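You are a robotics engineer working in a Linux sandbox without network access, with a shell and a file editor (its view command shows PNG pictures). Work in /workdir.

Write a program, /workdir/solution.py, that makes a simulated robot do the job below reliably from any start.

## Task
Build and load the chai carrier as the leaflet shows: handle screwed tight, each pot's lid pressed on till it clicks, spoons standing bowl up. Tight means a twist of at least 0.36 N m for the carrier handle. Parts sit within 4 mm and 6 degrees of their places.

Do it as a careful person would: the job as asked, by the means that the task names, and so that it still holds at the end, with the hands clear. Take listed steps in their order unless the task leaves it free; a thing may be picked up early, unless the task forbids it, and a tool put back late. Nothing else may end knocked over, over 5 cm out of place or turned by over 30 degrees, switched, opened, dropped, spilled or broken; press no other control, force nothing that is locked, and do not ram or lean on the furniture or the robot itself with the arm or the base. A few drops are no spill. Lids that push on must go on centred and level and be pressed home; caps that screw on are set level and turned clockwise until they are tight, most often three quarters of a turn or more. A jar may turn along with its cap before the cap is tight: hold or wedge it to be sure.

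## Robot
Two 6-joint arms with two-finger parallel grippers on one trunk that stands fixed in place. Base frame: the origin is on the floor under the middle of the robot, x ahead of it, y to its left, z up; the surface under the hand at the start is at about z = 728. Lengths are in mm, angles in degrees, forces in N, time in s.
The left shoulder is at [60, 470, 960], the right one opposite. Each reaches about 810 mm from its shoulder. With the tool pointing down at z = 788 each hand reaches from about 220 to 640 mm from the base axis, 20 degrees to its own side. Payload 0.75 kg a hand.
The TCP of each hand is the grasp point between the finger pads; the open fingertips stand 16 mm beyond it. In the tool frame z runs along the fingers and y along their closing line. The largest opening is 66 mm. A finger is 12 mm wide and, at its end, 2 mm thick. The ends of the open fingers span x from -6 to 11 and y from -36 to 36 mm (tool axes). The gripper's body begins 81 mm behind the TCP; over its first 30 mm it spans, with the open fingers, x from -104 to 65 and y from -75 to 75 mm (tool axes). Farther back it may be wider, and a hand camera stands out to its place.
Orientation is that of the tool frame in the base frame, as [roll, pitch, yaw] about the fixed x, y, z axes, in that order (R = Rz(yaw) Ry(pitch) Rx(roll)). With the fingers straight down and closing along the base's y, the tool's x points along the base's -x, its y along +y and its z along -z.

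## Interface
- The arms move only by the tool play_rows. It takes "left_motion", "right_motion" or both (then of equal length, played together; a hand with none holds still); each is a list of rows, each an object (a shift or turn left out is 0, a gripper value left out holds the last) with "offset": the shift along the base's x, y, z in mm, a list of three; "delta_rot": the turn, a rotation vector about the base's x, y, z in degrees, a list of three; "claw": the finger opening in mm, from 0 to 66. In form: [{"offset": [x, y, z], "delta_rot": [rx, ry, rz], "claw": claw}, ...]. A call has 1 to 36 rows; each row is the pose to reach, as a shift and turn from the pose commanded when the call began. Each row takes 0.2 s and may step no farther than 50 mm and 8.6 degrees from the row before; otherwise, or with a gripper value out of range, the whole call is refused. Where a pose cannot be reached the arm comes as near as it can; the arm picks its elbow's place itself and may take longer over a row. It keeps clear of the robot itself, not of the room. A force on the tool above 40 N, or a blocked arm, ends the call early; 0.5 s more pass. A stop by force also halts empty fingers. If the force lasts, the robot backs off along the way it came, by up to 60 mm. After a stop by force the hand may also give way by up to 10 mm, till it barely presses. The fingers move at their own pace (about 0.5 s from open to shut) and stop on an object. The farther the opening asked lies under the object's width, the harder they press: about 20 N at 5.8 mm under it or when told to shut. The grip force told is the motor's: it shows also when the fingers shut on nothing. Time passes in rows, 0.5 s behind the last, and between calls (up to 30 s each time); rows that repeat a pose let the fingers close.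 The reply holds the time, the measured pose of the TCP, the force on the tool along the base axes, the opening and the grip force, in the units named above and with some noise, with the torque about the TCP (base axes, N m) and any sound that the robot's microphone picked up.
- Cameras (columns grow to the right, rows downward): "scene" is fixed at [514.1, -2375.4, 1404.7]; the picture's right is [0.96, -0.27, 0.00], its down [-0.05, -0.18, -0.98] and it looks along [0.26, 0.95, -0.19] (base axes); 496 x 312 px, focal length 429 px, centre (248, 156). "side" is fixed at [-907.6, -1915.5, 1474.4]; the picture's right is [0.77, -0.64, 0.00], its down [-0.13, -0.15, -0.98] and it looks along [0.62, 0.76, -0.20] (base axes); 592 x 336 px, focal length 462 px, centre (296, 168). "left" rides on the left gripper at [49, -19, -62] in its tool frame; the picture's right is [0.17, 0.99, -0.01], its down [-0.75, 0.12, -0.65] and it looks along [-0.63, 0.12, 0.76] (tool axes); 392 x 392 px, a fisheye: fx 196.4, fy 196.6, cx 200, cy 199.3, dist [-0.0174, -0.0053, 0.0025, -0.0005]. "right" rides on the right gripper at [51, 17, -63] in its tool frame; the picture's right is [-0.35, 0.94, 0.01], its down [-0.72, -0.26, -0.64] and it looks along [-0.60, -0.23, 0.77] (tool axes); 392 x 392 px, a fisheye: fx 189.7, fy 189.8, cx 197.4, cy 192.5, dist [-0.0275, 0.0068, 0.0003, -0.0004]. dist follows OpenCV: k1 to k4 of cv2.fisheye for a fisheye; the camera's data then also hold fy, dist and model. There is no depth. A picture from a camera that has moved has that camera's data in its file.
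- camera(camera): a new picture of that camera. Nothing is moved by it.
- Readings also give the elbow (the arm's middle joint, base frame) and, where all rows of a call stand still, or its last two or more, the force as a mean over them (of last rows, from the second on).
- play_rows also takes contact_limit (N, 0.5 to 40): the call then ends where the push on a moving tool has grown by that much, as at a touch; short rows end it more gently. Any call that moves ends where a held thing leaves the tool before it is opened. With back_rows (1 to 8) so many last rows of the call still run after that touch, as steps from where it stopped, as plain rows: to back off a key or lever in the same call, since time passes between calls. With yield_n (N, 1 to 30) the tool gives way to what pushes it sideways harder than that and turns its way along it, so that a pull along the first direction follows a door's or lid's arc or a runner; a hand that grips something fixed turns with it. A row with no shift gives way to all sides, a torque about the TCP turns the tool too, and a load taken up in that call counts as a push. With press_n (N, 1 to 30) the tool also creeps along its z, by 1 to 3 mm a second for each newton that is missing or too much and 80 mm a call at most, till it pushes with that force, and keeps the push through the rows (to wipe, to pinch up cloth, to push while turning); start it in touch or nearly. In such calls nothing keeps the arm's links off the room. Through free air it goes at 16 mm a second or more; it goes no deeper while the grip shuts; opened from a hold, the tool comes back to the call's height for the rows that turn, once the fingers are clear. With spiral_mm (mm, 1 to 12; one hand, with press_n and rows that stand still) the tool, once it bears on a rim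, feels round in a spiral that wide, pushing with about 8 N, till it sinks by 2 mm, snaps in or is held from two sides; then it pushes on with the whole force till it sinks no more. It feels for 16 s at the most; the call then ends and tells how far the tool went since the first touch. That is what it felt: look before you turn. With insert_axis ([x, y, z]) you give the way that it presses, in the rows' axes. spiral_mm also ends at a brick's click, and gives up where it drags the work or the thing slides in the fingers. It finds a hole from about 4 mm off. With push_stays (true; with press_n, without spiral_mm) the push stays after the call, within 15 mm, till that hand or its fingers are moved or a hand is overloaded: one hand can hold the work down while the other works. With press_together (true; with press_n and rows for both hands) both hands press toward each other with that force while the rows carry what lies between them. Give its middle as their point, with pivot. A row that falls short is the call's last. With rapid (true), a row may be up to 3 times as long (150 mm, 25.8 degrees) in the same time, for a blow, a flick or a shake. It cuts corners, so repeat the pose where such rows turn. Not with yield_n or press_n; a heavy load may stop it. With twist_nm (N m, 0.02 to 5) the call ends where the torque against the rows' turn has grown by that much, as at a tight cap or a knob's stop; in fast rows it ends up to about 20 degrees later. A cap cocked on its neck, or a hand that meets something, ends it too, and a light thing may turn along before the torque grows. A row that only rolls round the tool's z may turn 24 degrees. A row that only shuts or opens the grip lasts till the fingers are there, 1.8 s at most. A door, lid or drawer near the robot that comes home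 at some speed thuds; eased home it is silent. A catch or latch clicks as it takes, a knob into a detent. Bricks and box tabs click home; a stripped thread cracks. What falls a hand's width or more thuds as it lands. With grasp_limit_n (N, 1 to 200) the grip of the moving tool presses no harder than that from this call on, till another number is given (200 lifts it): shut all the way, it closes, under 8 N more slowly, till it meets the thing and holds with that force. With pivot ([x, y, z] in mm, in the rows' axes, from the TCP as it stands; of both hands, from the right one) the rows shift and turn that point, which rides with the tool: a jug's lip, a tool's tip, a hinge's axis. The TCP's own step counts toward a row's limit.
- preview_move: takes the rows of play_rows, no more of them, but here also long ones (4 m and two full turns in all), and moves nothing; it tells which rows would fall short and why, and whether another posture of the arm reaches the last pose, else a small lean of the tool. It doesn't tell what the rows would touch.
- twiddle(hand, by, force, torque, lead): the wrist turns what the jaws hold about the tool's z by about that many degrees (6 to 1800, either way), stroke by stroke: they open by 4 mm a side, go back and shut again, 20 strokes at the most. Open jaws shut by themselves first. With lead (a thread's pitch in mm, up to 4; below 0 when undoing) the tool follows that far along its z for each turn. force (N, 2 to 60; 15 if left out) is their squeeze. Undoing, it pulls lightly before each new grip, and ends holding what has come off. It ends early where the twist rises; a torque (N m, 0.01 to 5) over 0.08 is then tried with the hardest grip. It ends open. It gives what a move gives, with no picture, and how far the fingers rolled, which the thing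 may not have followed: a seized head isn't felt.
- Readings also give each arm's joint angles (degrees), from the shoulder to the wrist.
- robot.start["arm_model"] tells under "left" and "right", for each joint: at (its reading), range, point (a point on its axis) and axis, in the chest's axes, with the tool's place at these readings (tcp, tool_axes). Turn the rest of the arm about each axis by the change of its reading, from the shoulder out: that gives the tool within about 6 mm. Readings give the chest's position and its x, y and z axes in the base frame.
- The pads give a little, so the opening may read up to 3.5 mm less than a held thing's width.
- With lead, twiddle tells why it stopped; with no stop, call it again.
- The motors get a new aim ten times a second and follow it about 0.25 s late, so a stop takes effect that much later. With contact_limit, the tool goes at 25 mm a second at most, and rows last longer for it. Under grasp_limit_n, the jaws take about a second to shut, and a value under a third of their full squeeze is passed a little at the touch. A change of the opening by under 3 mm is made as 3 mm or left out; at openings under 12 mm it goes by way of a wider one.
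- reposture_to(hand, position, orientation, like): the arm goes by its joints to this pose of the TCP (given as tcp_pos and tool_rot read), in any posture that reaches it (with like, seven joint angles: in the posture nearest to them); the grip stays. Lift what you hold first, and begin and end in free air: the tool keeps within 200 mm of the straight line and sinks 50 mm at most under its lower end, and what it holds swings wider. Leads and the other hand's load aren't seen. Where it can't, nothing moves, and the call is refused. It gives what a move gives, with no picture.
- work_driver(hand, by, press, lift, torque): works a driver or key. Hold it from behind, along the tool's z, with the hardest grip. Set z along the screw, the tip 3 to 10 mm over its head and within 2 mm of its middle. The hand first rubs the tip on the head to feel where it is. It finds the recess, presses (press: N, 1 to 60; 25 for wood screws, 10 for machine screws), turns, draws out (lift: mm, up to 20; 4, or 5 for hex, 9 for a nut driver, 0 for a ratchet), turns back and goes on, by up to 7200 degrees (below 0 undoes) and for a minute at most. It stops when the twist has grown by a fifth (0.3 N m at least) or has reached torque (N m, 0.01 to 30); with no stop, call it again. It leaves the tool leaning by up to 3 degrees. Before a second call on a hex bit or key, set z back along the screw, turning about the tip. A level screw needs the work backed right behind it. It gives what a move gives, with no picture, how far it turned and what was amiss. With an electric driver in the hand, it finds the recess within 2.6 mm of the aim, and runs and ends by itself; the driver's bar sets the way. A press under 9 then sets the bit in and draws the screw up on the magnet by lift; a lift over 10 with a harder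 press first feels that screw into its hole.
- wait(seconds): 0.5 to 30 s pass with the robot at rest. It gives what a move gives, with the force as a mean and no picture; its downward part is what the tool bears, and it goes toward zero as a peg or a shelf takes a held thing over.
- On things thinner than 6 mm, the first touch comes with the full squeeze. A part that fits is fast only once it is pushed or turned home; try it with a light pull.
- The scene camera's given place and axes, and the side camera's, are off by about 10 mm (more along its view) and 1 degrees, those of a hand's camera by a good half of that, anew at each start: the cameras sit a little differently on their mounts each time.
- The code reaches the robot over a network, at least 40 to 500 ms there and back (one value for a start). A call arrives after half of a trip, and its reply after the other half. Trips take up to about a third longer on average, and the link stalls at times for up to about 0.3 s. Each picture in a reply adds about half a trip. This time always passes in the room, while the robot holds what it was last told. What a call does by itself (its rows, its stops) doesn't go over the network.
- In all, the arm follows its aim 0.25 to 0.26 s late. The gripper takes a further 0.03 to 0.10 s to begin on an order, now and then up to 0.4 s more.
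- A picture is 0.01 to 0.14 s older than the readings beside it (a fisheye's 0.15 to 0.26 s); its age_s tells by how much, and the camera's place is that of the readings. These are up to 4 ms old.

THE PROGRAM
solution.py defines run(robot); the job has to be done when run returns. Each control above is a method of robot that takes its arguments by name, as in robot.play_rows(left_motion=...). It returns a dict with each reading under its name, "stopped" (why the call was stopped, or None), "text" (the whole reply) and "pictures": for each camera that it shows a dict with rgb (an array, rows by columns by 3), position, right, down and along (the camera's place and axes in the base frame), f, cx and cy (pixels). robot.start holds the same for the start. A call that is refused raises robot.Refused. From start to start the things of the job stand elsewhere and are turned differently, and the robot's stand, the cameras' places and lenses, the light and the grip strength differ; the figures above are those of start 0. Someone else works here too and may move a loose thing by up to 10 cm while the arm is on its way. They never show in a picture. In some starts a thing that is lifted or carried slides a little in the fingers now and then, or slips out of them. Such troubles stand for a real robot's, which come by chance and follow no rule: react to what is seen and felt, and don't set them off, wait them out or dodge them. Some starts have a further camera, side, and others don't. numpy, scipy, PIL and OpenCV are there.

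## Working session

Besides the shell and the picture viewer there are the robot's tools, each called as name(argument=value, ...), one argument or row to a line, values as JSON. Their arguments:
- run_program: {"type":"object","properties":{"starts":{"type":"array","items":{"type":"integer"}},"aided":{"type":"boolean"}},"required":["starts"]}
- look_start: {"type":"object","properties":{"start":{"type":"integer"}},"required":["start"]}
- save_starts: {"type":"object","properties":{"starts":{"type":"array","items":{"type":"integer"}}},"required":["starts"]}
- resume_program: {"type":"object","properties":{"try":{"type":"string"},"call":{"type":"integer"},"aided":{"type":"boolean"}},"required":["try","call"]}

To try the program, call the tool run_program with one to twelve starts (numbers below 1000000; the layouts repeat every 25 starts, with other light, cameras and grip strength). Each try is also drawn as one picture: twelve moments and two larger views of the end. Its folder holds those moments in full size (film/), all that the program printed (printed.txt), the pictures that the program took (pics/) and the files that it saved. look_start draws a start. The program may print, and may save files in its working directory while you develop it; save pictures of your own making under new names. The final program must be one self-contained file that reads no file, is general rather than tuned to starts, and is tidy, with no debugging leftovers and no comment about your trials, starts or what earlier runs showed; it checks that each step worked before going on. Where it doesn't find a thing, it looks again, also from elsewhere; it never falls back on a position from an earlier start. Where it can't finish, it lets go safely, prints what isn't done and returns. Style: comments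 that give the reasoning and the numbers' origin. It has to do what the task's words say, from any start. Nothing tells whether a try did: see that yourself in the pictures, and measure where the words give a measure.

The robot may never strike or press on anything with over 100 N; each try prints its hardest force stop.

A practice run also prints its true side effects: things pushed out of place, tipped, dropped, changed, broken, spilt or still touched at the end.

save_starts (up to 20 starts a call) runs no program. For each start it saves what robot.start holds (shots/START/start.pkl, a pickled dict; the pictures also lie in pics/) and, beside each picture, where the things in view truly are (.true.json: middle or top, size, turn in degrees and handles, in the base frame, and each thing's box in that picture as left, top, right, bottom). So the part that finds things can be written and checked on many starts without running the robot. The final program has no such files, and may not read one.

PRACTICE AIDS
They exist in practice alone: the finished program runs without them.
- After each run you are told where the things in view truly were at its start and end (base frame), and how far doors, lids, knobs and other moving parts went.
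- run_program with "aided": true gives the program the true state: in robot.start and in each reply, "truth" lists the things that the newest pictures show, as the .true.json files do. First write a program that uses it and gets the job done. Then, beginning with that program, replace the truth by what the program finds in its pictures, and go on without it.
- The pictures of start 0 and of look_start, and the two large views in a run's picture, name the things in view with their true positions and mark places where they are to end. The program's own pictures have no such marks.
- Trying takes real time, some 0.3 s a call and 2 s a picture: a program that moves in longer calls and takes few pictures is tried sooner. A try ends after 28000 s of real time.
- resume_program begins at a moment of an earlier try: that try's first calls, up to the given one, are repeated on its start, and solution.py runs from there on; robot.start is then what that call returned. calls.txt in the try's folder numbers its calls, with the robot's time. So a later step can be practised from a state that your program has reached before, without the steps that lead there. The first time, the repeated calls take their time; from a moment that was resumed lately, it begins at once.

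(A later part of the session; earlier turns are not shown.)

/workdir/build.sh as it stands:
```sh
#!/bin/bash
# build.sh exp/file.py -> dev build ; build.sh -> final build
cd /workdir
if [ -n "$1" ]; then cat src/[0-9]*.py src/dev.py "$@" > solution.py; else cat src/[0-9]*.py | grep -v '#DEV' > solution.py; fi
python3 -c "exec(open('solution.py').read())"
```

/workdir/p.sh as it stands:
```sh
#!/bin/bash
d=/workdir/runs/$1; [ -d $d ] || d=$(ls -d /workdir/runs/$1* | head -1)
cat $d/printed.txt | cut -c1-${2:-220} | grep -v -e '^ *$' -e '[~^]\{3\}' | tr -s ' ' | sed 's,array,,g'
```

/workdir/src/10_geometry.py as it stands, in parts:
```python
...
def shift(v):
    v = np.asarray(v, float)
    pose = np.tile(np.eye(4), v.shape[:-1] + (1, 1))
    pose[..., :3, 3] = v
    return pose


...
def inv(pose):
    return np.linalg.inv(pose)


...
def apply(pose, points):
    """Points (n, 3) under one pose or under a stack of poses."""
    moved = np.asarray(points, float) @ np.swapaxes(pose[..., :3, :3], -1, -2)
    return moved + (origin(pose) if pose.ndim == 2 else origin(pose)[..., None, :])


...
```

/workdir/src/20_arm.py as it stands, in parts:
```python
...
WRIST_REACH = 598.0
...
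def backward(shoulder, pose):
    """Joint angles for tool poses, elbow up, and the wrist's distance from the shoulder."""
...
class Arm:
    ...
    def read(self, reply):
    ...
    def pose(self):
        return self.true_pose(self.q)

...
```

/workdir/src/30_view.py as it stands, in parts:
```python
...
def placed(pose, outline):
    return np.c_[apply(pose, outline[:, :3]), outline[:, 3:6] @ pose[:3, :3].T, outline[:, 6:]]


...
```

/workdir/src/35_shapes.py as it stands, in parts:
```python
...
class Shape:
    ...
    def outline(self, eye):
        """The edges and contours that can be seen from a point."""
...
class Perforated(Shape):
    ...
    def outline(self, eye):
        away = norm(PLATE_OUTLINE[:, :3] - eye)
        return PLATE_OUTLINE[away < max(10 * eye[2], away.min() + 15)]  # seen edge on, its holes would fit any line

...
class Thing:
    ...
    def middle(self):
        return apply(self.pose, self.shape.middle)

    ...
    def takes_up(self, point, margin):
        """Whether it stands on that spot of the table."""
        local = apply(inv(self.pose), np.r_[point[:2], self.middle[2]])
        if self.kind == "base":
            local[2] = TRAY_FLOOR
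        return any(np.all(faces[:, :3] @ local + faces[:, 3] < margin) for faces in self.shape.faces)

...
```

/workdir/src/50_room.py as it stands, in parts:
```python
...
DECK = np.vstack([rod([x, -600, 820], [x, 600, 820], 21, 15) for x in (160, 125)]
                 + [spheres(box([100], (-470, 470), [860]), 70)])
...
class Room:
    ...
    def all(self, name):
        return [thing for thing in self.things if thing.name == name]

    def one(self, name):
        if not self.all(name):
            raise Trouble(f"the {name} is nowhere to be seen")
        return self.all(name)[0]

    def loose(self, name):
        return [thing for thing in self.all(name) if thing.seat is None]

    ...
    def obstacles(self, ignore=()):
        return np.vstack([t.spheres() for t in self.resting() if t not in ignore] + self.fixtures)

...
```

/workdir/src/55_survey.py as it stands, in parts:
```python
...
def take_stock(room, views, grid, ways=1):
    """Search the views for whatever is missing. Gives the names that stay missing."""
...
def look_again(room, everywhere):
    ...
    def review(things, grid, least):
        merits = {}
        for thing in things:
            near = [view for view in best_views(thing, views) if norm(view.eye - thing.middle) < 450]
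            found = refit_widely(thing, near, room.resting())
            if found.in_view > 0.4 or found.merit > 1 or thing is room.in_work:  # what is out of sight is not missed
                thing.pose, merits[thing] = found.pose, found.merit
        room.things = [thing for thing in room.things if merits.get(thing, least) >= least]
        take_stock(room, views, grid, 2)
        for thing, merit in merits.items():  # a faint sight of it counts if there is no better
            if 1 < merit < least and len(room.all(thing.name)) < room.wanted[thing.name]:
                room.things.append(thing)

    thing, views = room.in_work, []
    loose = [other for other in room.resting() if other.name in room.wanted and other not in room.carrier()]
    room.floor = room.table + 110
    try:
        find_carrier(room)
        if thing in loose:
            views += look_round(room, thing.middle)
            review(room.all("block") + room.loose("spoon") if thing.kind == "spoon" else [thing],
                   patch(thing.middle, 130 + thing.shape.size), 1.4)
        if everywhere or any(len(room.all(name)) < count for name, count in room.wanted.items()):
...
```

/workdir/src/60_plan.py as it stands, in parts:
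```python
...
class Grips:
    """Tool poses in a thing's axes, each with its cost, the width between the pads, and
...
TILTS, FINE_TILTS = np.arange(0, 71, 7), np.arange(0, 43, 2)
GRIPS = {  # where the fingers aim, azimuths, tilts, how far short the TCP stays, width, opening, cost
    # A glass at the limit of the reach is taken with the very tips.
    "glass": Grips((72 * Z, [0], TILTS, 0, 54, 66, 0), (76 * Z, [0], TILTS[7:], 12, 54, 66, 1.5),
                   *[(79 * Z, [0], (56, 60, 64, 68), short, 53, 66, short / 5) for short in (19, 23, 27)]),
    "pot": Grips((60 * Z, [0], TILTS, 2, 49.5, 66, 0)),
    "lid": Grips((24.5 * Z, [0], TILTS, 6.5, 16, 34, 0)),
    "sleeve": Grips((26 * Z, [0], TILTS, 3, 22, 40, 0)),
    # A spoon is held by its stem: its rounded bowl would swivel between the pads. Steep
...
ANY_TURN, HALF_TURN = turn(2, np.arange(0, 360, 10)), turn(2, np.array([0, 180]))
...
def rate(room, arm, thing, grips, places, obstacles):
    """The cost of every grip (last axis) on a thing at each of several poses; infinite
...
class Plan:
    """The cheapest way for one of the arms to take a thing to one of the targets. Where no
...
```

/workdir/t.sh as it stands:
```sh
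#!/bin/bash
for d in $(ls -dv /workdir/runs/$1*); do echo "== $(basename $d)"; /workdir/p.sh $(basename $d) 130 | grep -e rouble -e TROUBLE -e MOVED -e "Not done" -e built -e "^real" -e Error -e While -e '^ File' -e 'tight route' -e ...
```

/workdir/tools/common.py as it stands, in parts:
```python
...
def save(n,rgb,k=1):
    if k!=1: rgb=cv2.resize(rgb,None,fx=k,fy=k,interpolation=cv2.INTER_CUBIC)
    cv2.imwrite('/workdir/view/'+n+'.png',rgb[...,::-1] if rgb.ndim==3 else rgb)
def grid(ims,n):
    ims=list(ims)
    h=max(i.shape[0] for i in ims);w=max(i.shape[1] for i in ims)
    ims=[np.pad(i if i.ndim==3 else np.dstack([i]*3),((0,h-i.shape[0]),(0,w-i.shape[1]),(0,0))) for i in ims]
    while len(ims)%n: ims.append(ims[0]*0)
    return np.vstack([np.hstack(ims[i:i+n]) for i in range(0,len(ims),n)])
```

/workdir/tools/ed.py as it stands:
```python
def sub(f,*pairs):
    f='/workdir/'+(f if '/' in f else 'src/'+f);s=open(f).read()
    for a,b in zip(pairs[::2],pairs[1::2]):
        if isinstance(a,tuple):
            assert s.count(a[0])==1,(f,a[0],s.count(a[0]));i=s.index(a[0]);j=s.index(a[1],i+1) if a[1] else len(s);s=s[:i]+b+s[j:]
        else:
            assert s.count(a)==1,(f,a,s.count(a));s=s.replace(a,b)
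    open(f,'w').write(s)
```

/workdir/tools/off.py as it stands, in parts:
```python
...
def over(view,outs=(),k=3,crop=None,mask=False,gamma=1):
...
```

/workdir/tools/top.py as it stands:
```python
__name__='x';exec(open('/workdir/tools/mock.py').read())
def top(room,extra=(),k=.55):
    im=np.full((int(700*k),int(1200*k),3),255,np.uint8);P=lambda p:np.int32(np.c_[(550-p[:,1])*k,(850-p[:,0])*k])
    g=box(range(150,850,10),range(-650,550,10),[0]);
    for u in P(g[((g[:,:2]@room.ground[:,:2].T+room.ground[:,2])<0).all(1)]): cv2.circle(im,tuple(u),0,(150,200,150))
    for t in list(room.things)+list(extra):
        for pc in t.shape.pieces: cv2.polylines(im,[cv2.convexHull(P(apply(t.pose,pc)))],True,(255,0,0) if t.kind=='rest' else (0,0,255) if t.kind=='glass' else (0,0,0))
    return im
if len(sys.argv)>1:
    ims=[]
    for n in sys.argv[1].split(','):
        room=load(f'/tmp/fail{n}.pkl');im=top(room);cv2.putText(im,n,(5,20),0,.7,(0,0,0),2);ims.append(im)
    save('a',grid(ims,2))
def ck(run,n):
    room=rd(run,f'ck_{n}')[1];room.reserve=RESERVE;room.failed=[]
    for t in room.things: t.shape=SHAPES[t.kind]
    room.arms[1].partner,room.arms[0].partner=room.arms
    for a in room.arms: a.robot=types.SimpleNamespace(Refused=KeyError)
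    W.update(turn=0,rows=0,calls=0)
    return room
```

```bash
cd /workdir/tools && cat > e.py <<'E'
from ed import *
sub('55_survey.py',
('''        room.things = [thing for thing in room.things if merits.get(thing, least) >= least]
''','''
    thing, views = room.in_work, []'''),
'''        sure = [thing for thing in room.things if merits.get(thing, least) >= least]
        room.things = list(sure)
        take_stock(room, views, grid, 2)
        for thing, merit in merits.items():  # a faint sight of it counts unless a clearer one turns up
            like = room.all(thing.name)
            if 1 < merit < least and not any(other.takes_up(thing.middle, 15) for other in like):
                weaker = [other for other in like if other not in [*sure, *merits] and other.merit < merit + 0.1]
                if len(like) < room.wanted[thing.name]:
                    room.things.append(thing)
                elif weaker:
                    room.things[room.things.index(weaker[-1])] = thing
''')
E
python3 e.py; cd ..; for s in 175 186; do ./p.sh 050_start$s | sed -n '/CHECKPOINT 0/,/CHECKPOINT 1 /p' | cut -c1-170; done
```

```text
[84/38] CHECKPOINT 0 clock 151.4
[84/38] PLAN sleeve right True 2.58 35.0 34.92 [ 1.3 3.5 27. ] [553.2 24.1 722. ]
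[88/39] seen sleeve 1.71 [-0.3 -0.5 -0.2 -0. 0. -0. ]
[91/39] at [-0.4 -0.3 -1.4 0.3 -0.2 0. ]
[92/39] width 20.0 [-0. -0.5 -0.4 0.1 -0.1 0.2]
[94/40] hold sleeve 0.95 41 [-0.1 -0.2 1.2 0.5 2.1 0.3] 20.0
[97/41] hold sleeve 0.94 36 [-1.4 -0.1 -0.2 0. -0. 0. ] 19.4
[97/41] carrier 0.75 159 [-4.1 -0.2 -4.7 -0.1 -0.1 -0. ]
[101/41] over [-0.1 0.5 3.2]
[102/41] enter 1.0 [3.9 2. 2.4] [0.5 0.2 5.8]
[103/41] enter 1.8 [ -2.8 -3.3 -10.5] [ 0.4 -1.1 -4.8]
Trouble with the sleeve on the stud: the right arm cannot reach [551. 26. 744.].
[105/41] TROUBLE Trouble at insert>lower>move
[109/42] hold sleeve 0.76 33 [ 0. 0.2 -0.7 -0. 0. -0. ] 19.2
[111/42] put [ 2.5 0.4 -1.7]
[114/43] seen sleeve 1.63 [ 3.7 1.1 -0.2 -0. 0. 0. ]
[117/44] carrier 0.9 342 [ 4.1 -0.9 -2.6 -0.4 -0.1 -0.1]
[124/47] looked again []
[124/47] PLAN sleeve right True 2.52 35.0 35.0 [-0.3 0. 29.9] [552.1 24.2 720.3]
[127/48] seen sleeve 1.83 [-1.1 1. -0.6 0. 0. 0. ]
[130/48] at [-0.3 -0.9 -0.8 0.1 0.3 -0.1]
[131/48] width 20.6 [-0.3 -1.7 -0.5 0.2 0.2 -0.4]
[133/49] hold sleeve 0.96 47 [-0.1 -0. 0.1 -0. -0. 0. ] 20.6
[136/50] hold sleeve 0.89 47 [ 0. -0.1 0. 0. 0. -0. ] 20.6
[136/50] carrier 0.84 171 [-1.1 -0.6 -0. -0.4 0.1 0.3]
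[141/50] over [-1.4 0.3 2.1]
[142/50] enter 1.0 [ 0.4 -0.1 -2.3] [-14.4 -13.4 6.6]
[143/50] enter 1.8 [ -3. -3.2 -15.2] [ 5.8 3.6 -5.1]
[146/50] down True [1.5 1.2 0.1] [(([0., 0.]), 5.0, 0)]
[149/51] carrier 0.87 169 [-1. -0.5 -0. -0.2 0.1 0.1]
[149/51] INSPECT sleeve 1.48 1.95 0.58 [ 3.6 1.8 -1.7] 0.9 [(([0., 0.]), 5.0, 0)]
[149/51] CHECKPOINT 1 clock 302.4
[84/38] CHECKPOINT 0 clock 147.7
[84/38] PLAN sleeve right True 2.35 35.01 34.76 [-0.1 0.3 29.9] [558.6 21.8 736.9]
[89/39] seen sleeve 1.84 [-0.4 1.3 -0.3 0. 0. 0. ]
[92/39] at [ 0.3 0.7 -0.1 -0. 0. -0.1]
[93/39] width 19.2 [ 0.3 0.1 0.2 -0. 0. -0.2]
[95/40] hold sleeve 0.97 43 [ 2. -0.2 0.5 0. -3. 0. ] 19.2
Trouble with the sleeve on the stud: the sleeve cannot be placed as it is held.
[95/40] TROUBLE Trouble at insert>hover>best_place
[99/41] hold sleeve 0.98 44 [ 0.1 -0. 0.1 0. 0. -0. ] 19.2
[100/41] put [ 0.3 0.1 -0.9]
[103/42] seen sleeve 2.0 [-0.3 0.2 -0.7 0. -0. 0. ]
[107/43] carrier 0.8 345 [ 1.3 1. -2.8 -0.4 -0.2 -0.2]
[114/46] looked again []
[114/46] PLAN sleeve right True 2.15 35.02 35.0 [-0.1 0.3 29.9] [559.5 20.4 733.9]
[118/47] seen sleeve 1.86 [ 1.1 -0.3 -0.3 0. -0. 0. ]
[122/47] at [ 0.6 -0. -0.5 0.1 -0.1 0.1]
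[123/47] width 19.2 [ 0.6 0.3 -0.5 0.2 -0. 0.1]
[125/48] hold sleeve 0.95 41 [ 0.3 -0.2 -0.6 0. 0. -0. ] 19.2
[127/49] hold sleeve 0.93 41 [-0. -0.2 -0. 0. 0. -0. ] 19.2
[127/49] carrier 0.94 238 [-1.3 -0.9 0.1 -0.3 0.1 0.3]
[132/49] over [-0.5 0.9 6. ]
[133/49] enter 1.0 [-0.7 -1. -8.1] [-11.1 -9.3 3.9]
[136/49] down True [ 2.3 0.9 -0. ] [(([-0., 1.]), 5.0, 0)]
[139/50] carrier 0.86 222 [-0.1 1. 0.3 -0.1 0.2 0. ]
[139/50] INSPECT sleeve 1.95 1.95 0.55 [ 2.4 1.8 -0.4] 1.52 [(([-0., 1.]), 5.0, 0)]
[139/50] CHECKPOINT 1 clock 268.5
```

```bash
cd /workdir/tools && cat > x.py <<'E'
import sys;sys.argv=sys.argv[:1];exec(open('top.py').read())
for run in ('050_start175','050_start186'):
    room=ck(run,0);t=room.one('sleeve');T=room.one('base').pose@shift(4*Z)@ANY_TURN
    for tilt in (31,35,38.5,42,45,49):
        p=Plan(room,t,T,grips=Grips((26*Z,[0],[tilt],3,22,40,0)))
        p2=Plan(room,t,T,grips=Grips((28*Z,[0],[tilt],7,22,40,0)))
        print(run,tilt,round(p.cost,2),p.arm.side,round(WRIST_REACH-backward(p.arm.shoulder,p.target@p.grip)[1]),round(p2.cost,2),round(WRIST_REACH-backward(p2.arm.shoulder,p2.target@p2.grip)[1]))
E
python3 x.py
```

```text
050_start175 31 inf left 31 inf 36
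050_start175 35 2.58 right 12 1.99 13
050_start175 38.5 2.42 right 21 1.96 22
050_start175 42 2.72 right 29 2.12 22
050_start175 45 3.04 right 31 2.82 25
050_start175 49 3.37 right 27 3.1 30
050_start186 31 inf left 28 inf 32
050_start186 35 2.35 right 11 2.07 13
050_start186 38.5 2.73 right 20 2.4 22
050_start186 42 3.42 right 23 3.25 25
050_start186 45 3.74 right 23 4.5 14
050_start186 49 inf left 33 inf 35
```

```bash
cd /workdir/tools && cat > e.py <<'E'
from ed import *
sub('60_plan.py','Grips((26 * Z, [0], TILTS, 3, 22, 40, 0)),','Grips((26 * Z, [0], TILTS, 3, 22, 40, 0.15), (28 * Z, [0], (37, 39, 41), 7, 22, 40, 0)),')
E
python3 e.py; cd ..; ./build.sh exp/full.py; cd tools; (export GRIP=33; time python3 mock.py 0 '[63]' | tail -3)
```

```text
63 cpu62 sim923 spr19/16>:7.4 
real	1m1.936s
user	1m43.334s
sys	0m1.136s
```

run_program(
  starts=[189,190,191,192,194,195,196,197,198,199,207,208],
  aided=true,
)

```text
start 189: the program ran to its end; ended at 1758 s after 865 calls; force stops 0; side effects: none; picture: runs/051_start189/film.png
truly, at the start (base frame, mm): carrier base middle [567.0, 1.0, 750.0], turned -63.0 degrees; spacer sleeve middle [645.0, -403.0, 739.0], turned 68.0 degrees; ring plate middle [375.0, -47.0, 740.0], turned -70.0 degrees; cutting glass middle [521.0, -382.0, 765.0], turned -159.0 degrees; cutting glass middle [294.0, 250.0, 765.0], turned -129.0 degrees; cutting glass middle [623.0, 258.0, 765.0], turned 19.0 degrees; cutting glass middle [546.0, -271.0, 765.0], turned -155.0 degrees; cutting glass middle [500.0, 265.0, 765.0], turned 49.0 degrees; cutting glass middle [301.0, 169.0, 765.0], turned -8.0 degrees; white sugar pot middle [372.0, 244.0, 757.0], turned -65.0 degrees; green fennel pot middle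 [556.0, 341.0, 757.0], turned 108.0 degrees; stirring spoon middle [399.0, -323.0, 788.0], turned -92.0 degrees; stirring spoon middle [407.0, -367.0, 788.0], turned 164.0 degrees; carrier handle middle [396.0, -466.0, 734.0], turned -114.0 degrees; white pot lid middle [716.0, -340.0, 736.0], turned 99.0 degrees; green pot lid middle [670.0, -231.0, 736.0], turned -135.0 degrees
truly, at the end (base frame, mm): carrier base middle [547.0, 7.0, 750.0], turned -66.0 degrees; ring plate middle [548.0, 6.0, 763.0], turned -66.0 degrees; cutting glass middle [604.0, -24.0, 770.0], turned 145.0 degrees; cutting glass middle [491.0, 35.0, 770.0], turned 75.0 degrees; cutting glass middle [459.0, 106.0, 770.0], turned -7.0 degrees; cutting glass middle [531.0, -56.0, 770.0], turned -151.0 degrees; cutting glass middle [532.0, 139.0, 770.0], turned 24.0 degrees; cutting glass middle [564.0, 69.0, 770.0], turned 170.0 degrees; white sugar pot middle [637.0, -94.0, 762.0], turned -23.0 degrees; green fennel pot middle [563.0, -128.0, 762.0], turned 112.0 degrees; stirring spoon middle [605.0, 28.0, 787.0], turned 146.0 degrees; stirring spoon middle [499.0, -19.0, 787.0], turned -135.0 degrees; carrier handle middle [547.0, 7.0, 835.0], turned -169.0 degrees; white pot lid middle [637.0, -94.0, 802.0], turned -149.0 degrees; green pot lid middle [563.0, -128.0, 802.0], turned -22.0 degrees; spoon block middle [396.0, -316.0, 740.0], turned -79.0 degrees

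start 190: the program ran to its end; ended at 1618 s after 876 calls; force stops 0; side effects: none; picture: runs/051_start190/film.png
truly, at the start (base frame, mm): carrier base middle [566.0, -26.0, 760.0], turned -81.0 degrees; spacer sleeve middle [318.0, -329.0, 749.0], turned -174.0 degrees; ring plate middle [393.0, -46.0, 750.0], turned -81.0 degrees; cutting glass middle [550.0, -244.0, 775.0], turned -111.0 degrees; cutting glass middle [341.0, 325.0, 775.0], turned 64.0 degrees; cutting glass middle [456.0, 175.0, 775.0], turned -10.0 degrees; cutting glass middle [467.0, 296.0, 775.0], turned 129.0 degrees; cutting glass middle [526.0, 240.0, 775.0], turned -13.0 degrees; cutting glass middle [650.0, -239.0, 775.0], turned 42.0 degrees; white sugar pot middle [335.0, 175.0, 767.0], turned 19.0 degrees; green fennel pot middle [664.0, 341.0, 767.0], turned -117.0 degrees; stirring spoon middle [398.0, -319.0, 798.0], turned -108.0 degrees; stirring spoon middle [409.0, -362.0, 798.0], turned -97.0 degrees; carrier handle middle [481.0, -391.0, 744.0], turned 134.0 degrees; white pot lid middle [642.0, -351.0, 746.0], turned -150.0 degrees; green pot lid middle [739.0, -298.0, 746.0], turned 26.0 degrees
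truly, at the end (base frame, mm): carrier base middle [565.0, -29.0, 760.0], turned -83.0 degrees; spacer sleeve middle [565.0, -29.0, 754.0], turned -29.0 degrees; ring plate middle [566.0, -29.0, 772.0], turned -83.0 degrees; cutting glass middle [611.0, -74.0, 780.0], turned 26.0 degrees; cutting glass middle [508.0, 92.0, 780.0], turned -28.0 degrees; cutting glass middle [599.0, 25.0, 780.0], turned 38.0 degrees; cutting glass middle [586.0, 104.0, 780.0], turned 95.0 degrees; cutting glass middle [519.0, 16.0, 780.0], turned 45.0 degrees; cutting glass middle [532.0, -83.0, 780.0], turned 40.0 degrees; white sugar pot middle [621.0, -152.0, 772.0], turned 75.0 degrees; green fennel pot middle [541.0, -160.0, 772.0], turned -170.0 degrees; stirring spoon middle [512.0, -38.0, 797.0], turned -136.0 degrees; stirring spoon middle [627.0, -22.0, 797.0], turned -53.0 degrees; carrier handle middle [565.0, -29.0, 845.0], turned 151.0 degrees; white pot lid middle [621.0, -152.0, 812.0], turned -127.0 degrees; green pot lid middle [541.0, -160.0, 812.0], turned 132.0 degrees

start 191: the program ran to its end; ended at 1534 s after 909 calls; force stops 0; side effects: none; picture: runs/051_start191/film.png
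truly, at the start (base frame, mm): carrier base middle [544.0, 133.0, 752.0], turned -86.0 degrees; spacer sleeve middle [568.0, -253.0, 741.0], turned 34.0 degrees; ring plate middle [330.0, 95.0, 741.0], turned 94.0 degrees; cutting glass middle [504.0, -177.0, 767.0], turned -75.0 degrees; cutting glass middle [388.0, 333.0, 767.0], turned 11.0 degrees; cutting glass middle [383.0, 441.0, 767.0], turned 88.0 degrees; cutting glass middle [274.0, 360.0, 767.0], turned -62.0 degrees; cutting glass middle [624.0, 402.0, 767.0], turned -37.0 degrees; cutting glass middle [589.0, -105.0, 767.0], turned 14.0 degrees; white sugar pot middle [505.0, 340.0, 759.0], turned -94.0 degrees; green fennel pot middle [494.0, 448.0, 759.0], turned 167.0 degrees; stirring spoon middle [354.0, -178.0, 790.0], turned -77.0 degrees; stirring spoon middle [367.0, -220.0, 790.0], turned -14.0 degrees; carrier handle middle [386.0, -283.0, 736.0], turned -67.0 degrees; white pot lid middle [429.0, -152.0, 737.0], turned -137.0 degrees; green pot lid middle [674.0, -218.0, 737.0], turned 66.0 degrees
truly, at the end (base frame, mm): carrier base middle [532.0, 142.0, 752.0], turned -76.0 degrees; spacer sleeve middle [533.0, 142.0, 746.0], turned 129.0 degrees; ring plate middle [532.0, 142.0, 764.0], turned -75.0 degrees; cutting glass middle [584.0, 105.0, 772.0], turned 80.0 degrees; cutting glass middle [557.0, 201.0, 772.0], turned 128.0 degrees; cutting glass middle [459.0, 255.0, 772.0], turned -167.0 degrees; cutting glass middle [481.0, 181.0, 772.0], turned 151.0 degrees; cutting glass middle [536.0, 277.0, 772.0], turned -72.0 degrees; cutting glass middle [506.0, 85.0, 772.0], turned 9.0 degrees; white sugar pot middle [603.0, 29.0, 764.0], turned -67.0 degrees; green fennel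 pot middle [525.0, 9.0, 764.0], turned 90.0 degrees; stirring spoon middle [586.0, 154.0, 789.0], turned -144.0 degrees; stirring spoon middle [472.0, 130.0, 789.0], turned 46.0 degrees; carrier handle middle [532.0, 142.0, 836.0], turned 79.0 degrees; white pot lid middle [603.0, 29.0, 803.0], turned -81.0 degrees; green pot lid middle [525.0, 9.0, 803.0], turned 51.0 degrees

start 192: the program ran to its end; ended at 1465 s after 820 calls; force stops 0; side effects: none; picture: runs/051_start192/film.png
truly, at the start (base frame, mm): carrier base middle [556.0, 44.0, 763.0], turned -93.0 degrees; spacer sleeve middle [368.0, -404.0, 752.0], turned 89.0 degrees; ring plate middle [372.0, 23.0, 752.0], turned -88.0 degrees; cutting glass middle [493.0, -358.0, 777.0], turned -33.0 degrees; cutting glass middle [336.0, 348.0, 777.0], turned -64.0 degrees; cutting glass middle [438.0, 237.0, 777.0], turned 177.0 degrees; cutting glass middle [461.0, 359.0, 777.0], turned -6.0 degrees; cutting glass middle [609.0, 266.0, 777.0], turned 24.0 degrees; cutting glass middle [353.0, 247.0, 777.0], turned -168.0 degrees; white sugar pot middle [599.0, 355.0, 770.0], turned -66.0 degrees; green fennel pot middle [611.0, -354.0, 770.0], turned 70.0 degrees; stirring spoon middle [363.0, -253.0, 801.0], turned -164.0 degrees; stirring spoon middle [360.0, -292.0, 801.0], turned -6.0 degrees; carrier handle middle [589.0, -228.0, 747.0], turned 31.0 degrees; white pot lid middle [456.0, -234.0, 748.0], turned 99.0 degrees; green pot lid middle [683.0, -306.0, 748.0], turned -102.0 degrees
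truly, at the end (base frame, mm): carrier base middle [554.0, 32.0, 763.0], turned -96.0 degrees; ring plate middle [554.0, 32.0, 775.0], turned -95.0 degrees; cutting glass middle [589.0, -22.0, 782.0], turned -118.0 degrees; cutting glass middle [524.0, 164.0, 782.0], turned -175.0 degrees; cutting glass middle [510.0, -14.0, 782.0], turned -38.0 degrees; cutting glass middle [605.0, 156.0, 782.0], turned -51.0 degrees; cutting glass middle [598.0, 77.0, 782.0], turned -102.0 degrees; cutting glass middle [518.0, 86.0, 782.0], turned 26.0 degrees; white sugar pot middle [581.0, -99.0, 775.0], turned -11.0 degrees; green fennel pot middle [501.0, -93.0, 775.0], turned 92.0 degrees; stirring spoon middle [499.0, 39.0, 800.0], turned -165.0 degrees; stirring spoon middle [611.0, 30.0, 800.0], turned -75.0 degrees; carrier handle middle [554.0, 32.0, 847.0], turned -177.0 degrees; white pot lid middle [581.0, -99.0, 814.0], turned 85.0 degrees; green pot lid middle [501.0, -93.0, 814.0], turned 2.0 degrees; blue tiffin tin middle [444.0, -468.0, 759.0], turned -11.0 degrees

start 194: the program ran to its end; ended at 1433 s after 797 calls; force stops 0; side effects: none; picture: runs/051_start194/film.png
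truly, at the start (base frame, mm): carrier base middle [556.0, 6.0, 760.0], turned -95.0 degrees; spacer sleeve middle [407.0, -337.0, 749.0], turned 127.0 degrees; ring plate middle [356.0, 23.0, 750.0], turned -93.0 degrees; cutting glass middle [718.0, 210.0, 775.0], turned -52.0 degrees; cutting glass middle [421.0, 319.0, 775.0], turned -110.0 degrees; cutting glass middle [524.0, 221.0, 775.0], turned -83.0 degrees; cutting glass middle [503.0, 300.0, 775.0], turned -165.0 degrees; cutting glass middle [349.0, 250.0, 775.0], turned -117.0 degrees; cutting glass middle [345.0, -261.0, 775.0], turned -16.0 degrees; white sugar pot middle [599.0, -234.0, 767.0], turned -22.0 degrees; green fennel pot middle [629.0, 264.0, 767.0], turned 102.0 degrees; stirring spoon middle [263.0, -290.0, 798.0], turned 179.0 degrees; stirring spoon middle [257.0, -331.0, 798.0], turned -61.0 degrees; carrier handle middle [529.0, -367.0, 746.0], turned 152.0 degrees; white pot lid middle [596.0, -356.0, 746.0], turned -19.0 degrees; green pot lid middle [420.0, -218.0, 746.0], turned 8.0 degrees
truly, at the end (base frame, mm): carrier base middle [555.0, 5.0, 760.0], turned -96.0 degrees; ring plate middle [555.0, 6.0, 773.0], turned 84.0 degrees; cutting glass middle [528.0, 138.0, 780.0], turned 152.0 degrees; cutting glass middle [607.0, 130.0, 780.0], turned -155.0 degrees; cutting glass middle [510.0, -39.0, 780.0], turned -119.0 degrees; cutting glass middle [521.0, 58.0, 780.0], turned -21.0 degrees; cutting glass middle [599.0, 52.0, 780.0], turned 48.0 degrees; cutting glass middle [589.0, -47.0, 780.0], turned -142.0 degrees; white sugar pot middle [581.0, -126.0, 772.0], turned -18.0 degrees; green fennel pot middle [501.0, -118.0, 772.0], turned 62.0 degrees; stirring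 spoon middle [500.0, 13.0, 797.0], turned 153.0 degrees; stirring spoon middle [616.0, 4.0, 797.0], turned -58.0 degrees; carrier handle middle [555.0, 5.0, 845.0], turned 55.0 degrees; white pot lid middle [581.0, -126.0, 812.0], turned 15.0 degrees; green pot lid middle [501.0, -118.0, 812.0], turned 27.0 degrees; blue tiffin tin middle [345.0, -487.0, 756.0], turned 0.0 degrees

start 195: the program ran to its end; ended at 1582 s after 929 calls; force stops 0; side effects: none; picture: runs/051_start195/film.png
truly, at the start (base frame, mm): carrier base middle [592.0, -99.0, 743.0], turned -91.0 degrees; spacer sleeve middle [677.0, -355.0, 732.0], turned -56.0 degrees; ring plate middle [405.0, -137.0, 733.0], turned -94.0 degrees; cutting glass middle [380.0, 138.0, 758.0], turned -8.0 degrees; cutting glass middle [395.0, 245.0, 758.0], turned -136.0 degrees; cutting glass middle [580.0, -492.0, 758.0], turned -1.0 degrees; cutting glass middle [522.0, 261.0, 758.0], turned 24.0 degrees; cutting glass middle [614.0, -379.0, 758.0], turned -39.0 degrees; cutting glass middle [594.0, 113.0, 758.0], turned 138.0 degrees; white sugar pot middle [677.0, 223.0, 750.0], turned 165.0 degrees; green fennel pot middle [455.0, 122.0, 750.0], turned -161.0 degrees; stirring spoon middle [423.0, -414.0, 781.0], turned -131.0 degrees; stirring spoon middle [423.0, -460.0, 781.0], turned -169.0 degrees; carrier handle middle [383.0, -388.0, 730.0], turned -39.0 degrees; white pot lid middle [663.0, -450.0, 729.0], turned -120.0 degrees; green pot lid middle [531.0, -378.0, 729.0], turned -82.0 degrees
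truly, at the end (base frame, mm): carrier base middle [593.0, -107.0, 743.0], turned -98.0 degrees; ring plate middle [592.0, -108.0, 755.0], turned 82.0 degrees; cutting glass middle [558.0, -53.0, 763.0], turned 125.0 degrees; cutting glass middle [569.0, 24.0, 763.0], turned 116.0 degrees; cutting glass middle [624.0, -163.0, 763.0], turned 150.0 degrees; cutting glass middle [649.0, 13.0, 763.0], turned -14.0 degrees; cutting glass middle [546.0, -152.0, 763.0], turned 41.0 degrees; cutting glass middle [638.0, -63.0, 763.0], turned 90.0 degrees; white sugar pot middle [615.0, -240.0, 755.0], turned 96.0 degrees; green fennel pot middle [534.0, -231.0, 755.0], turned -123.0 degrees; stirring spoon middle [531.0, -103.0, 780.0], turned 162.0 degrees; stirring spoon middle [647.0, -113.0, 780.0], turned -33.0 degrees; carrier handle middle [593.0, -107.0, 828.0], turned 177.0 degrees; white pot lid middle [615.0, -240.0, 795.0], turned -99.0 degrees; green pot lid middle [534.0, -231.0, 795.0], turned -84.0 degrees; spoon block middle [423.0, -408.0, 733.0], turned -89.0 degrees

start 196: the program ran to its end; ended at 1287 s after 684 calls; force stops 0; side effects: none; picture: runs/051_start196/film.png
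truly, at the start (base frame, mm): carrier base middle [588.0, -49.0, 748.0], turned -100.0 degrees; spacer sleeve middle [285.0, -442.0, 737.0], turned 95.0 degrees; ring plate middle [395.0, -22.0, 737.0], turned 64.0 degrees; cutting glass middle [421.0, 232.0, 763.0], turned 120.0 degrees; cutting glass middle [348.0, 328.0, 763.0], turned -55.0 degrees; cutting glass middle [615.0, 165.0, 763.0], turned 84.0 degrees; cutting glass middle [490.0, 312.0, 763.0], turned -165.0 degrees; cutting glass middle [773.0, 147.0, 763.0], turned -82.0 degrees; cutting glass middle [723.0, 265.0, 763.0], turned -8.0 degrees; white sugar pot middle [509.0, -276.0, 755.0], turned -17.0 degrees; green fennel pot middle [432.0, -308.0, 755.0], turned 58.0 degrees; stirring spoon middle [308.0, -285.0, 786.0], turned -97.0 degrees; stirring spoon middle [301.0, -327.0, 786.0], turned 22.0 degrees; carrier handle middle [431.0, -380.0, 732.0], turned 87.0 degrees; white pot lid middle [608.0, -308.0, 733.0], turned -35.0 degrees; green pot lid middle [647.0, -422.0, 733.0], turned 5.0 degrees
truly, at the end (base frame, mm): carrier base middle [573.0, -49.0, 748.0], turned -100.0 degrees; ring plate middle [573.0, -49.0, 760.0], turned 81.0 degrees; cutting glass middle [421.0, 232.0, 763.0], turned 120.0 degrees; cutting glass middle [348.0, 328.0, 763.0], turned -55.0 degrees; cutting glass middle [615.0, 165.0, 763.0], turned 84.0 degrees; cutting glass middle [490.0, 312.0, 763.0], turned -165.0 degrees; cutting glass middle [773.0, 147.0, 763.0], turned -82.0 degrees; cutting glass middle [723.0, 265.0, 763.0], turned -8.0 degrees; white sugar pot middle [509.0, -276.0, 755.0], turned -17.0 degrees; green fennel pot middle [432.0, -308.0, 755.0], turned 58.0 degrees; stirring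 spoon middle [308.0, -285.0, 786.0], turned -97.0 degrees; stirring spoon middle [301.0, -327.0, 786.0], turned 22.0 degrees; carrier handle middle [573.0, -49.0, 832.0], turned -172.0 degrees; white pot lid middle [608.0, -308.0, 733.0], turned -35.0 degrees; green pot lid middle [647.0, -422.0, 733.0], turned 5.0 degrees; blue tiffin tin middle [430.0, -486.0, 744.0], turned 21.0 degrees

start 197: the program ran to its end; ended at 1550 s after 818 calls; force stops 0; side effects: none; picture: runs/051_start197/film.png
truly, at the start (base frame, mm): carrier base middle [605.0, 31.0, 762.0], turned -89.0 degrees; spacer sleeve middle [493.0, -366.0, 751.0], turned -130.0 degrees; ring plate middle [427.0, 13.0, 751.0], turned 94.0 degrees; cutting glass middle [328.0, 251.0, 776.0], turned -71.0 degrees; cutting glass middle [344.0, 334.0, 776.0], turned -171.0 degrees; cutting glass middle [447.0, 256.0, 776.0], turned -25.0 degrees; cutting glass middle [568.0, 303.0, 776.0], turned -177.0 degrees; cutting glass middle [663.0, 299.0, 776.0], turned 29.0 degrees; cutting glass middle [560.0, -208.0, 776.0], turned -107.0 degrees; white sugar pot middle [457.0, 347.0, 769.0], turned -79.0 degrees; green fennel pot middle [403.0, -401.0, 769.0], turned 117.0 degrees; stirring spoon middle [315.0, -298.0, 800.0], turned -27.0 degrees; stirring spoon middle [312.0, -344.0, 800.0], turned -139.0 degrees; carrier handle middle [432.0, -282.0, 746.0], turned -25.0 degrees; white pot lid middle [711.0, -302.0, 747.0], turned 7.0 degrees; green pot lid middle [607.0, -336.0, 747.0], turned -89.0 degrees
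truly, at the end (base frame, mm): carrier base middle [596.0, 37.0, 762.0], turned -85.0 degrees; spacer sleeve middle [596.0, 36.0, 756.0], turned -153.0 degrees; ring plate middle [596.0, 37.0, 774.0], turned 95.0 degrees; cutting glass middle [630.0, 92.0, 781.0], turned 94.0 degrees; cutting glass middle [624.0, 169.0, 781.0], turned 163.0 degrees; cutting glass middle [560.0, -17.0, 781.0], turned -35.0 degrees; cutting glass middle [550.0, 84.0, 781.0], turned 129.0 degrees; cutting glass middle [543.0, 162.0, 781.0], turned 5.0 degrees; cutting glass middle [640.0, -9.0, 781.0], turned 37.0 degrees; white sugar pot middle [647.0, -86.0, 774.0], turned 156.0 degrees; green fennel pot middle [567.0, -94.0, 774.0], turned -88.0 degrees; stirring spoon middle [655.0, 46.0, 799.0], turned 120.0 degrees; stirring spoon middle [541.0, 30.0, 799.0], turned -156.0 degrees; carrier handle middle [596.0, 37.0, 846.0], turned 81.0 degrees; white pot lid middle [647.0, -86.0, 813.0], turned 122.0 degrees; green pot lid middle [567.0, -94.0, 813.0], turned -44.0 degrees

start 198: the program ran to its end; ended at 1672 s after 999 calls; force stops 0; side effects: none; picture: runs/051_start198/film.png
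truly, at the start (base frame, mm): carrier base middle [614.0, -110.0, 762.0], turned -87.0 degrees; spacer sleeve middle [498.0, -388.0, 751.0], turned -103.0 degrees; ring plate middle [433.0, -106.0, 751.0], turned 89.0 degrees; cutting glass middle [427.0, 105.0, 776.0], turned 78.0 degrees; cutting glass middle [371.0, 162.0, 776.0], turned -96.0 degrees; cutting glass middle [640.0, 108.0, 776.0], turned -9.0 degrees; cutting glass middle [511.0, 232.0, 776.0], turned 89.0 degrees; cutting glass middle [662.0, -324.0, 776.0], turned 0.0 degrees; cutting glass middle [478.0, -513.0, 776.0], turned -65.0 degrees; white sugar pot middle [656.0, 184.0, 769.0], turned 63.0 degrees; green fennel pot middle [523.0, 93.0, 769.0], turned 87.0 degrees; stirring spoon middle [404.0, -386.0, 800.0], turned -7.0 degrees; stirring spoon middle [407.0, -432.0, 800.0], turned 166.0 degrees; carrier handle middle [338.0, -348.0, 741.0], turned 144.0 degrees; white pot lid middle [765.0, -414.0, 747.0], turned 117.0 degrees; green pot lid middle [580.0, -447.0, 747.0], turned -40.0 degrees
truly, at the end (base frame, mm): carrier base middle [608.0, -106.0, 762.0], turned -87.0 degrees; spacer sleeve middle [609.0, -106.0, 755.0], turned -20.0 degrees; ring plate middle [609.0, -106.0, 774.0], turned 93.0 degrees; cutting glass middle [565.0, -58.0, 781.0], turned 31.0 degrees; cutting glass middle [641.0, 25.0, 781.0], turned -13.0 degrees; cutting glass middle [647.0, -53.0, 781.0], turned -7.0 degrees; cutting glass middle [561.0, 21.0, 781.0], turned 71.0 degrees; cutting glass middle [569.0, -158.0, 781.0], turned -18.0 degrees; cutting glass middle [650.0, -154.0, 781.0], turned -164.0 degrees; white sugar pot middle [653.0, -230.0, 774.0], turned -4.0 degrees; green fennel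 pot middle [574.0, -236.0, 774.0], turned 144.0 degrees; stirring spoon middle [668.0, -105.0, 799.0], turned 154.0 degrees; stirring spoon middle [552.0, -111.0, 799.0], turned -174.0 degrees; carrier handle middle [608.0, -106.0, 846.0], turned -158.0 degrees; white pot lid middle [653.0, -230.0, 813.0], turned -121.0 degrees; green pot lid middle [574.0, -236.0, 813.0], turned 9.0 degrees

start 199: the program ran to its end; ended at 1602 s after 928 calls; force stops 1, the hardest at 40 N; side effects: none; picture: runs/051_start199/film.png
truly, at the start (base frame, mm): carrier base middle [574.0, -22.0, 752.0], turned -92.0 degrees; spacer sleeve middle [368.0, -437.0, 741.0], turned -60.0 degrees; ring plate middle [375.0, -39.0, 742.0], turned 92.0 degrees; cutting glass middle [437.0, 274.0, 767.0], turned 31.0 degrees; cutting glass middle [320.0, 275.0, 767.0], turned -136.0 degrees; cutting glass middle [500.0, 235.0, 767.0], turned -31.0 degrees; cutting glass middle [735.0, -321.0, 767.0], turned -69.0 degrees; cutting glass middle [583.0, 204.0, 767.0], turned 15.0 degrees; cutting glass middle [583.0, 300.0, 767.0], turned -116.0 degrees; white sugar pot middle [550.0, -283.0, 759.0], turned 134.0 degrees; green fennel pot middle [362.0, 179.0, 759.0], turned 73.0 degrees; stirring spoon middle [355.0, -311.0, 790.0], turned -53.0 degrees; stirring spoon middle [365.0, -356.0, 790.0], turned -152.0 degrees; carrier handle middle [427.0, -274.0, 739.0], turned 80.0 degrees; white pot lid middle [539.0, -360.0, 738.0], turned 7.0 degrees; green pot lid middle [646.0, -364.0, 738.0], turned -20.0 degrees
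truly, at the end (base frame, mm): carrier base middle [573.0, -22.0, 752.0], turned -94.0 degrees; spacer sleeve middle [573.0, -23.0, 746.0], turned -49.0 degrees; ring plate middle [573.0, -22.0, 764.0], turned 85.0 degrees; cutting glass middle [624.0, 103.0, 772.0], turned -4.0 degrees; cutting glass middle [543.0, 109.0, 772.0], turned 129.0 degrees; cutting glass middle [536.0, 29.0, 772.0], turned -175.0 degrees; cutting glass middle [607.0, -75.0, 772.0], turned 36.0 degrees; cutting glass middle [615.0, 25.0, 772.0], turned -100.0 degrees; cutting glass middle [527.0, -66.0, 772.0], turned -31.0 degrees; white sugar pot middle [602.0, -153.0, 764.0], turned 159.0 degrees; green fennel pot middle [521.0, -147.0, 764.0], turned -140.0 degrees; stirring spoon middle [628.0, -29.0, 789.0], turned 118.0 degrees; stirring spoon middle [517.0, -20.0, 789.0], turned 168.0 degrees; carrier handle middle [573.0, -22.0, 837.0], turned -167.0 degrees; white pot lid middle [602.0, -153.0, 804.0], turned 32.0 degrees; green pot lid middle [521.0, -147.0, 804.0], turned 22.0 degrees

start 207: the program ran to its end; ended at 1608 s after 909 calls; force stops 0; side effects: none; picture: runs/051_start207/film.png
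truly, at the start (base frame, mm): carrier base middle [487.0, -118.0, 753.0], turned 81.0 degrees; spacer sleeve middle [605.0, -403.0, 742.0], turned 57.0 degrees; ring plate middle [312.0, -82.0, 742.0], turned -98.0 degrees; cutting glass middle [351.0, 141.0, 767.0], turned 4.0 degrees; cutting glass middle [378.0, -375.0, 767.0], turned 82.0 degrees; cutting glass middle [499.0, -448.0, 767.0], turned 84.0 degrees; cutting glass middle [413.0, 241.0, 767.0], turned -100.0 degrees; cutting glass middle [543.0, 149.0, 767.0], turned 52.0 degrees; cutting glass middle [681.0, 184.0, 767.0], turned 146.0 degrees; white sugar pot middle [473.0, 122.0, 760.0], turned -45.0 degrees; green fennel pot middle [343.0, 247.0, 760.0], turned -45.0 degrees; stirring spoon middle [239.0, -358.0, 791.0], turned -112.0 degrees; stirring spoon middle [222.0, -399.0, 791.0], turned -112.0 degrees; carrier handle middle [272.0, -380.0, 740.0], turned -13.0 degrees; white pot lid middle [210.0, -500.0, 738.0], turned 10.0 degrees; green pot lid middle [467.0, -326.0, 738.0], turned -156.0 degrees
truly, at the end (base frame, mm): carrier base middle [485.0, -124.0, 753.0], turned 79.0 degrees; spacer sleeve middle [485.0, -124.0, 747.0], turned 107.0 degrees; ring plate middle [484.0, -124.0, 765.0], turned 79.0 degrees; cutting glass middle [533.0, -82.0, 772.0], turned 102.0 degrees; cutting glass middle [435.0, -165.0, 772.0], turned -119.0 degrees; cutting glass middle [514.0, -181.0, 772.0], turned -27.0 degrees; cutting glass middle [548.0, -5.0, 772.0], turned -131.0 degrees; cutting glass middle [455.0, -69.0, 772.0], turned 2.0 degrees; cutting glass middle [470.0, 9.0, 772.0], turned 16.0 degrees; white sugar pot middle [498.0, -257.0, 765.0], turned -40.0 degrees; green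 fennel pot middle [418.0, -243.0, 765.0], turned -36.0 degrees; stirring spoon middle [538.0, -138.0, 790.0], turned 142.0 degrees; stirring spoon middle [429.0, -115.0, 790.0], turned -1.0 degrees; carrier handle middle [485.0, -124.0, 837.0], turned -141.0 degrees; white pot lid middle [498.0, -257.0, 804.0], turned -3.0 degrees; green pot lid middle [418.0, -243.0, 804.0], turned -136.0 degrees

start 208: the program ran to its end; ended at 1536 s after 919 calls; force stops 0; side effects: none; picture: runs/051_start208/film.png
truly, at the start (base frame, mm): carrier base middle [542.0, -37.0, 753.0], turned -89.0 degrees; spacer sleeve middle [473.0, -444.0, 742.0], turned 101.0 degrees; ring plate middle [361.0, -62.0, 743.0], turned 95.0 degrees; cutting glass middle [313.0, 165.0, 768.0], turned -13.0 degrees; cutting glass middle [267.0, 259.0, 768.0], turned -5.0 degrees; cutting glass middle [554.0, -288.0, 768.0], turned 44.0 degrees; cutting glass middle [463.0, 277.0, 768.0], turned 158.0 degrees; cutting glass middle [501.0, 184.0, 768.0], turned -85.0 degrees; cutting glass middle [643.0, 249.0, 768.0], turned 49.0 degrees; white sugar pot middle [692.0, -409.0, 760.0], turned 62.0 degrees; green fennel pot middle [379.0, 191.0, 760.0], turned 130.0 degrees; stirring spoon middle [375.0, -401.0, 791.0], turned -73.0 degrees; stirring spoon middle [388.0, -443.0, 791.0], turned -73.0 degrees; carrier handle middle [453.0, -337.0, 738.0], turned -39.0 degrees; white pot lid middle [593.0, -368.0, 739.0], turned 10.0 degrees; green pot lid middle [710.0, -317.0, 739.0], turned -84.0 degrees
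truly, at the end (base frame, mm): carrier base middle [539.0, -45.0, 753.0], turned -93.0 degrees; ring plate middle [539.0, -46.0, 766.0], turned -93.0 degrees; cutting glass middle [495.0, -93.0, 773.0], turned 13.0 degrees; cutting glass middle [503.0, 83.0, 773.0], turned -89.0 degrees; cutting glass middle [575.0, -98.0, 773.0], turned -161.0 degrees; cutting glass middle [585.0, 79.0, 773.0], turned 125.0 degrees; cutting glass middle [580.0, 2.0, 773.0], turned 132.0 degrees; cutting glass middle [499.0, 6.0, 773.0], turned 26.0 degrees; white sugar pot middle [572.0, -174.0, 765.0], turned 132.0 degrees; green fennel pot middle [492.0, -173.0, 765.0], turned 176.0 degrees; stirring spoon middle [483.0, -46.0, 790.0], turned -43.0 degrees; carrier handle middle [539.0, -45.0, 838.0], turned 28.0 degrees; white pot lid middle [572.0, -174.0, 805.0], turned 24.0 degrees; green pot lid middle [492.0, -173.0, 805.0], turned 32.0 degrees; spoon block middle [371.0, -394.0, 743.0], turned -73.0 degrees; blue tiffin tin middle [481.0, -537.0, 749.0], turned 10.0 degrees
```

```bash
cd /workdir; ./t.sh 051 12 | cut -c1-170; ./p.sh 051_start208 | grep -E "INSPECT spoon|spoon shows" | cut -c1-150
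```

```text
== 051_start189
The carrier is built and loaded.
real 2066 MB 475 cpu 127
== 051_start190
Trouble with the sleeve on the stud: the sleeve is not where it should be.
[89/39] TROUBLE Trouble at insert>fetch>pick>grasp>look_closely
The carrier is built and loaded.
real 1825 MB 487 cpu 118
== 051_start191
Trouble with the handle screwed on tight: the carrier is not where it was.
[238/71] TROUBLE Trouble at screw_on_handle>insert>hover
[615/104] !!MOVED cutting glass [383.0, 441.0, 767.0] [345.0, 394.0, 767.0] 0 hands [103, 844]
Trouble with glass 6 in its hole: the glass is not where it should be.
[616/105] TROUBLE Trouble at insert>fetch>pick>grasp>look_closely
The carrier is built and loaded.
real 1917 MB 621 cpu 133
== 051_start192
The carrier is built and loaded.
real 1833 MB 695 cpu 117
== 051_start194
The carrier is built and loaded.
real 1708 MB 598 cpu 118
== 051_start195
[86/38] !!MOVED cutting glass [614.0, -379.0, 758.0] [622.0, -324.0, 758.0] 0 hands [824, 96]
[87/38] !!MOVED cutting glass [622.0, -324.0, 758.0] [624.0, -309.0, 758.0] 0 hands [811, 105]
Trouble with the sleeve on the stud: the glass is not where it should be.
[88/39] TROUBLE Trouble at insert>fetch>pick>grasp>look_closely
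Trouble with the green pot in its hole: the right arm cannot reach [451. 120. 775.].
[675/112] TROUBLE Trouble at insert>fetch>pick>grasp>move
The carrier is built and loaded.
real 1883 MB 407 cpu 113
== 051_start196
[201/62] tight route 0.14
Trouble with glass 1 in its hole: no hand can get at the glass.
[426/71] TROUBLE Trouble at insert>fetch>pick>grasp>get_ready
Trouble with glass 1 in its hole: no hand can get at the glass.
[443/75] TROUBLE Trouble at insert>fetch>pick>grasp>get_ready
Trouble with glass 1 in its hole: no hand can get at the glass.
[494/96] TROUBLE Trouble at insert>fetch>pick>grasp>get_ready
Trouble with glass 1 in its hole: no hand can get at the glass.
[542/116] TROUBLE Trouble at insert>fetch>pick>grasp>get_ready
Trouble with glass 1 in its hole: no hand can get at the glass.
[592/137] TROUBLE Trouble at insert>fetch>pick>grasp>get_ready
[604/139] tight route 0.39
== 051_start197
[463/78] !!MOVED cutting glass [447.0, 256.0, 776.0] [505.0, 257.0, 776.0] 0 hands [101, 723]
Trouble with glass 2 in its hole: the glass is not where it should be.
[465/79] TROUBLE Trouble at insert>fetch>pick>grasp>look_closely
The carrier is built and loaded.
real 1856 MB 637 cpu 113
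== 051_start198
Trouble with the carrier within reach: no hand can get at the rest.
[165/56] TROUBLE Trouble at bring_near>pick>grasp>get_ready
Trouble with the carrier within reach: no hand can get at the rest.
[176/60] TROUBLE Trouble at bring_near>pick>grasp>get_ready
Trouble with the carrier within reach: no hand can get at the rest.
[221/80] TROUBLE Trouble at bring_near>pick>grasp>get_ready
The carrier is built and loaded.
real 1962 MB 434 cpu 168
== 051_start199
Trouble with the handle screwed on tight: the handle cannot be placed as it is held.
[225/68] TROUBLE Trouble at screw_on_handle>insert>hover>best_place
[439/82] robot says {'stopped': 'stopped in row 3 (left hand): the force on the tool passed its limit at 40 N (the readings are
The carrier is built and loaded.
real 1996 MB 715 cpu 114
== 051_start207
Trouble with the white lid pressed on: no hand can get at the white lid.
[699/114] TROUBLE Trouble at insert>fetch>pick>grasp>get_ready
The carrier is built and loaded.
real 1915 MB 394 cpu 122
== 051_start208
Trouble with the handle screwed on tight: the carrier is not where it was.
[250/75] TROUBLE Trouble at screw_on_handle>insert>hover
[771/132] !!MOVED green pot lid [710.0, -317.0, 739.0] [766.0, -304.0, 739.0] 0 hands [875, 105]
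Trouble with the green lid pressed on: the green lid is not where it should be.
[772/133] TROUBLE Trouble at insert>fetch>pick>grasp>look_closely
The carrier is built and loaded.
real 1886 MB 638 cpu 123
[838/145] INSPECT spoon 1.1 1.33 0.54 [-0.3 3.9 -2.9] 1.85 [(([-0.5, 60.2]), 5.0, 2)]
[838/145] spoon shows 1.27
[858/149] INSPECT spoon 0.65 0.98 0.55 [ 4.4 -0.6 1. ] 4.24 [(([ 1.5, -60.4]), 5.0, 3)]
[858/149] spoon shows 0.9
```

```bash
cd /workdir/tools && cat > x.py <<'E'
import sys;sys.argv=sys.argv[:1];exec(open('top.py').read())
room=ck('051_start196',4);V=rd('051_start196','views')
g=max(room.loose('glass'),key=lambda t:t.middle[0]);print(g.middle,[(t.name,t.middle) for t in room.things if t.kind=='leaflet'])
arm=room.arms[0];G=GRIPS['glass']
P=(g.pose@ANY_TURN)[:,None]@G.poses
q,far=backward(arm.shoulder,P);print((WRIST_REACH-far).max(0).round())
for name,obs in (('all',room.obstacles([g])),('no leaflet',room.obstacles([g]+room.all('leaflet'))),('none',DECK)):
  for res in (2.5,-1):
    room.reserve=res;c=rate(room,arm,g,G,g.pose@ANY_TURN,obs);print(name,res,c.min(),np.isfinite(c).sum())
ims=[cv2.resize(top(room),(784,457))]
for k in (72,73,74):
    v=V[k];ims.append(over(v,[placed(t.pose,t.shape.outline(apply(inv(t.pose),v.eye))) for t in [g]+room.all('leaflet')],k=2))
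ims[0]=np.pad(ims[0],((0,784-457),(0,0),(0,0)))
save('a',grid(ims,2))
E
python3 x.py
```

```text
[780.15 143.04 761.07] [('leaflet', array([ 769.51, -110.57,  859.63])), ('leaflet', array([ 701.51, -698.57,  859.63]))]
[-193. -193. -173. -168. -149. -144. -126. -121. -103.  -99.  -83.  -79.  -64.  -60.  -47.  -44.  -34.  -31.  -23.  -22.  -17.  -16.  -38.  -35.  -23.  -21.  -12.  -10.   -4.   -4.  -17.  -14.  -10.   -7.   -4.   -2.
    1.    2.  -13.  -11.   -6.   -4.    0.    2.    5.    6.  -10.   -7.   -2.   -0.    4.    6.    9.   10.]
all 2.5 inf 0
all -1 inf 0
no leaflet 2.5 inf 0
no leaflet -1 inf 0
none 2.5 inf 0
none -1 inf 0
```

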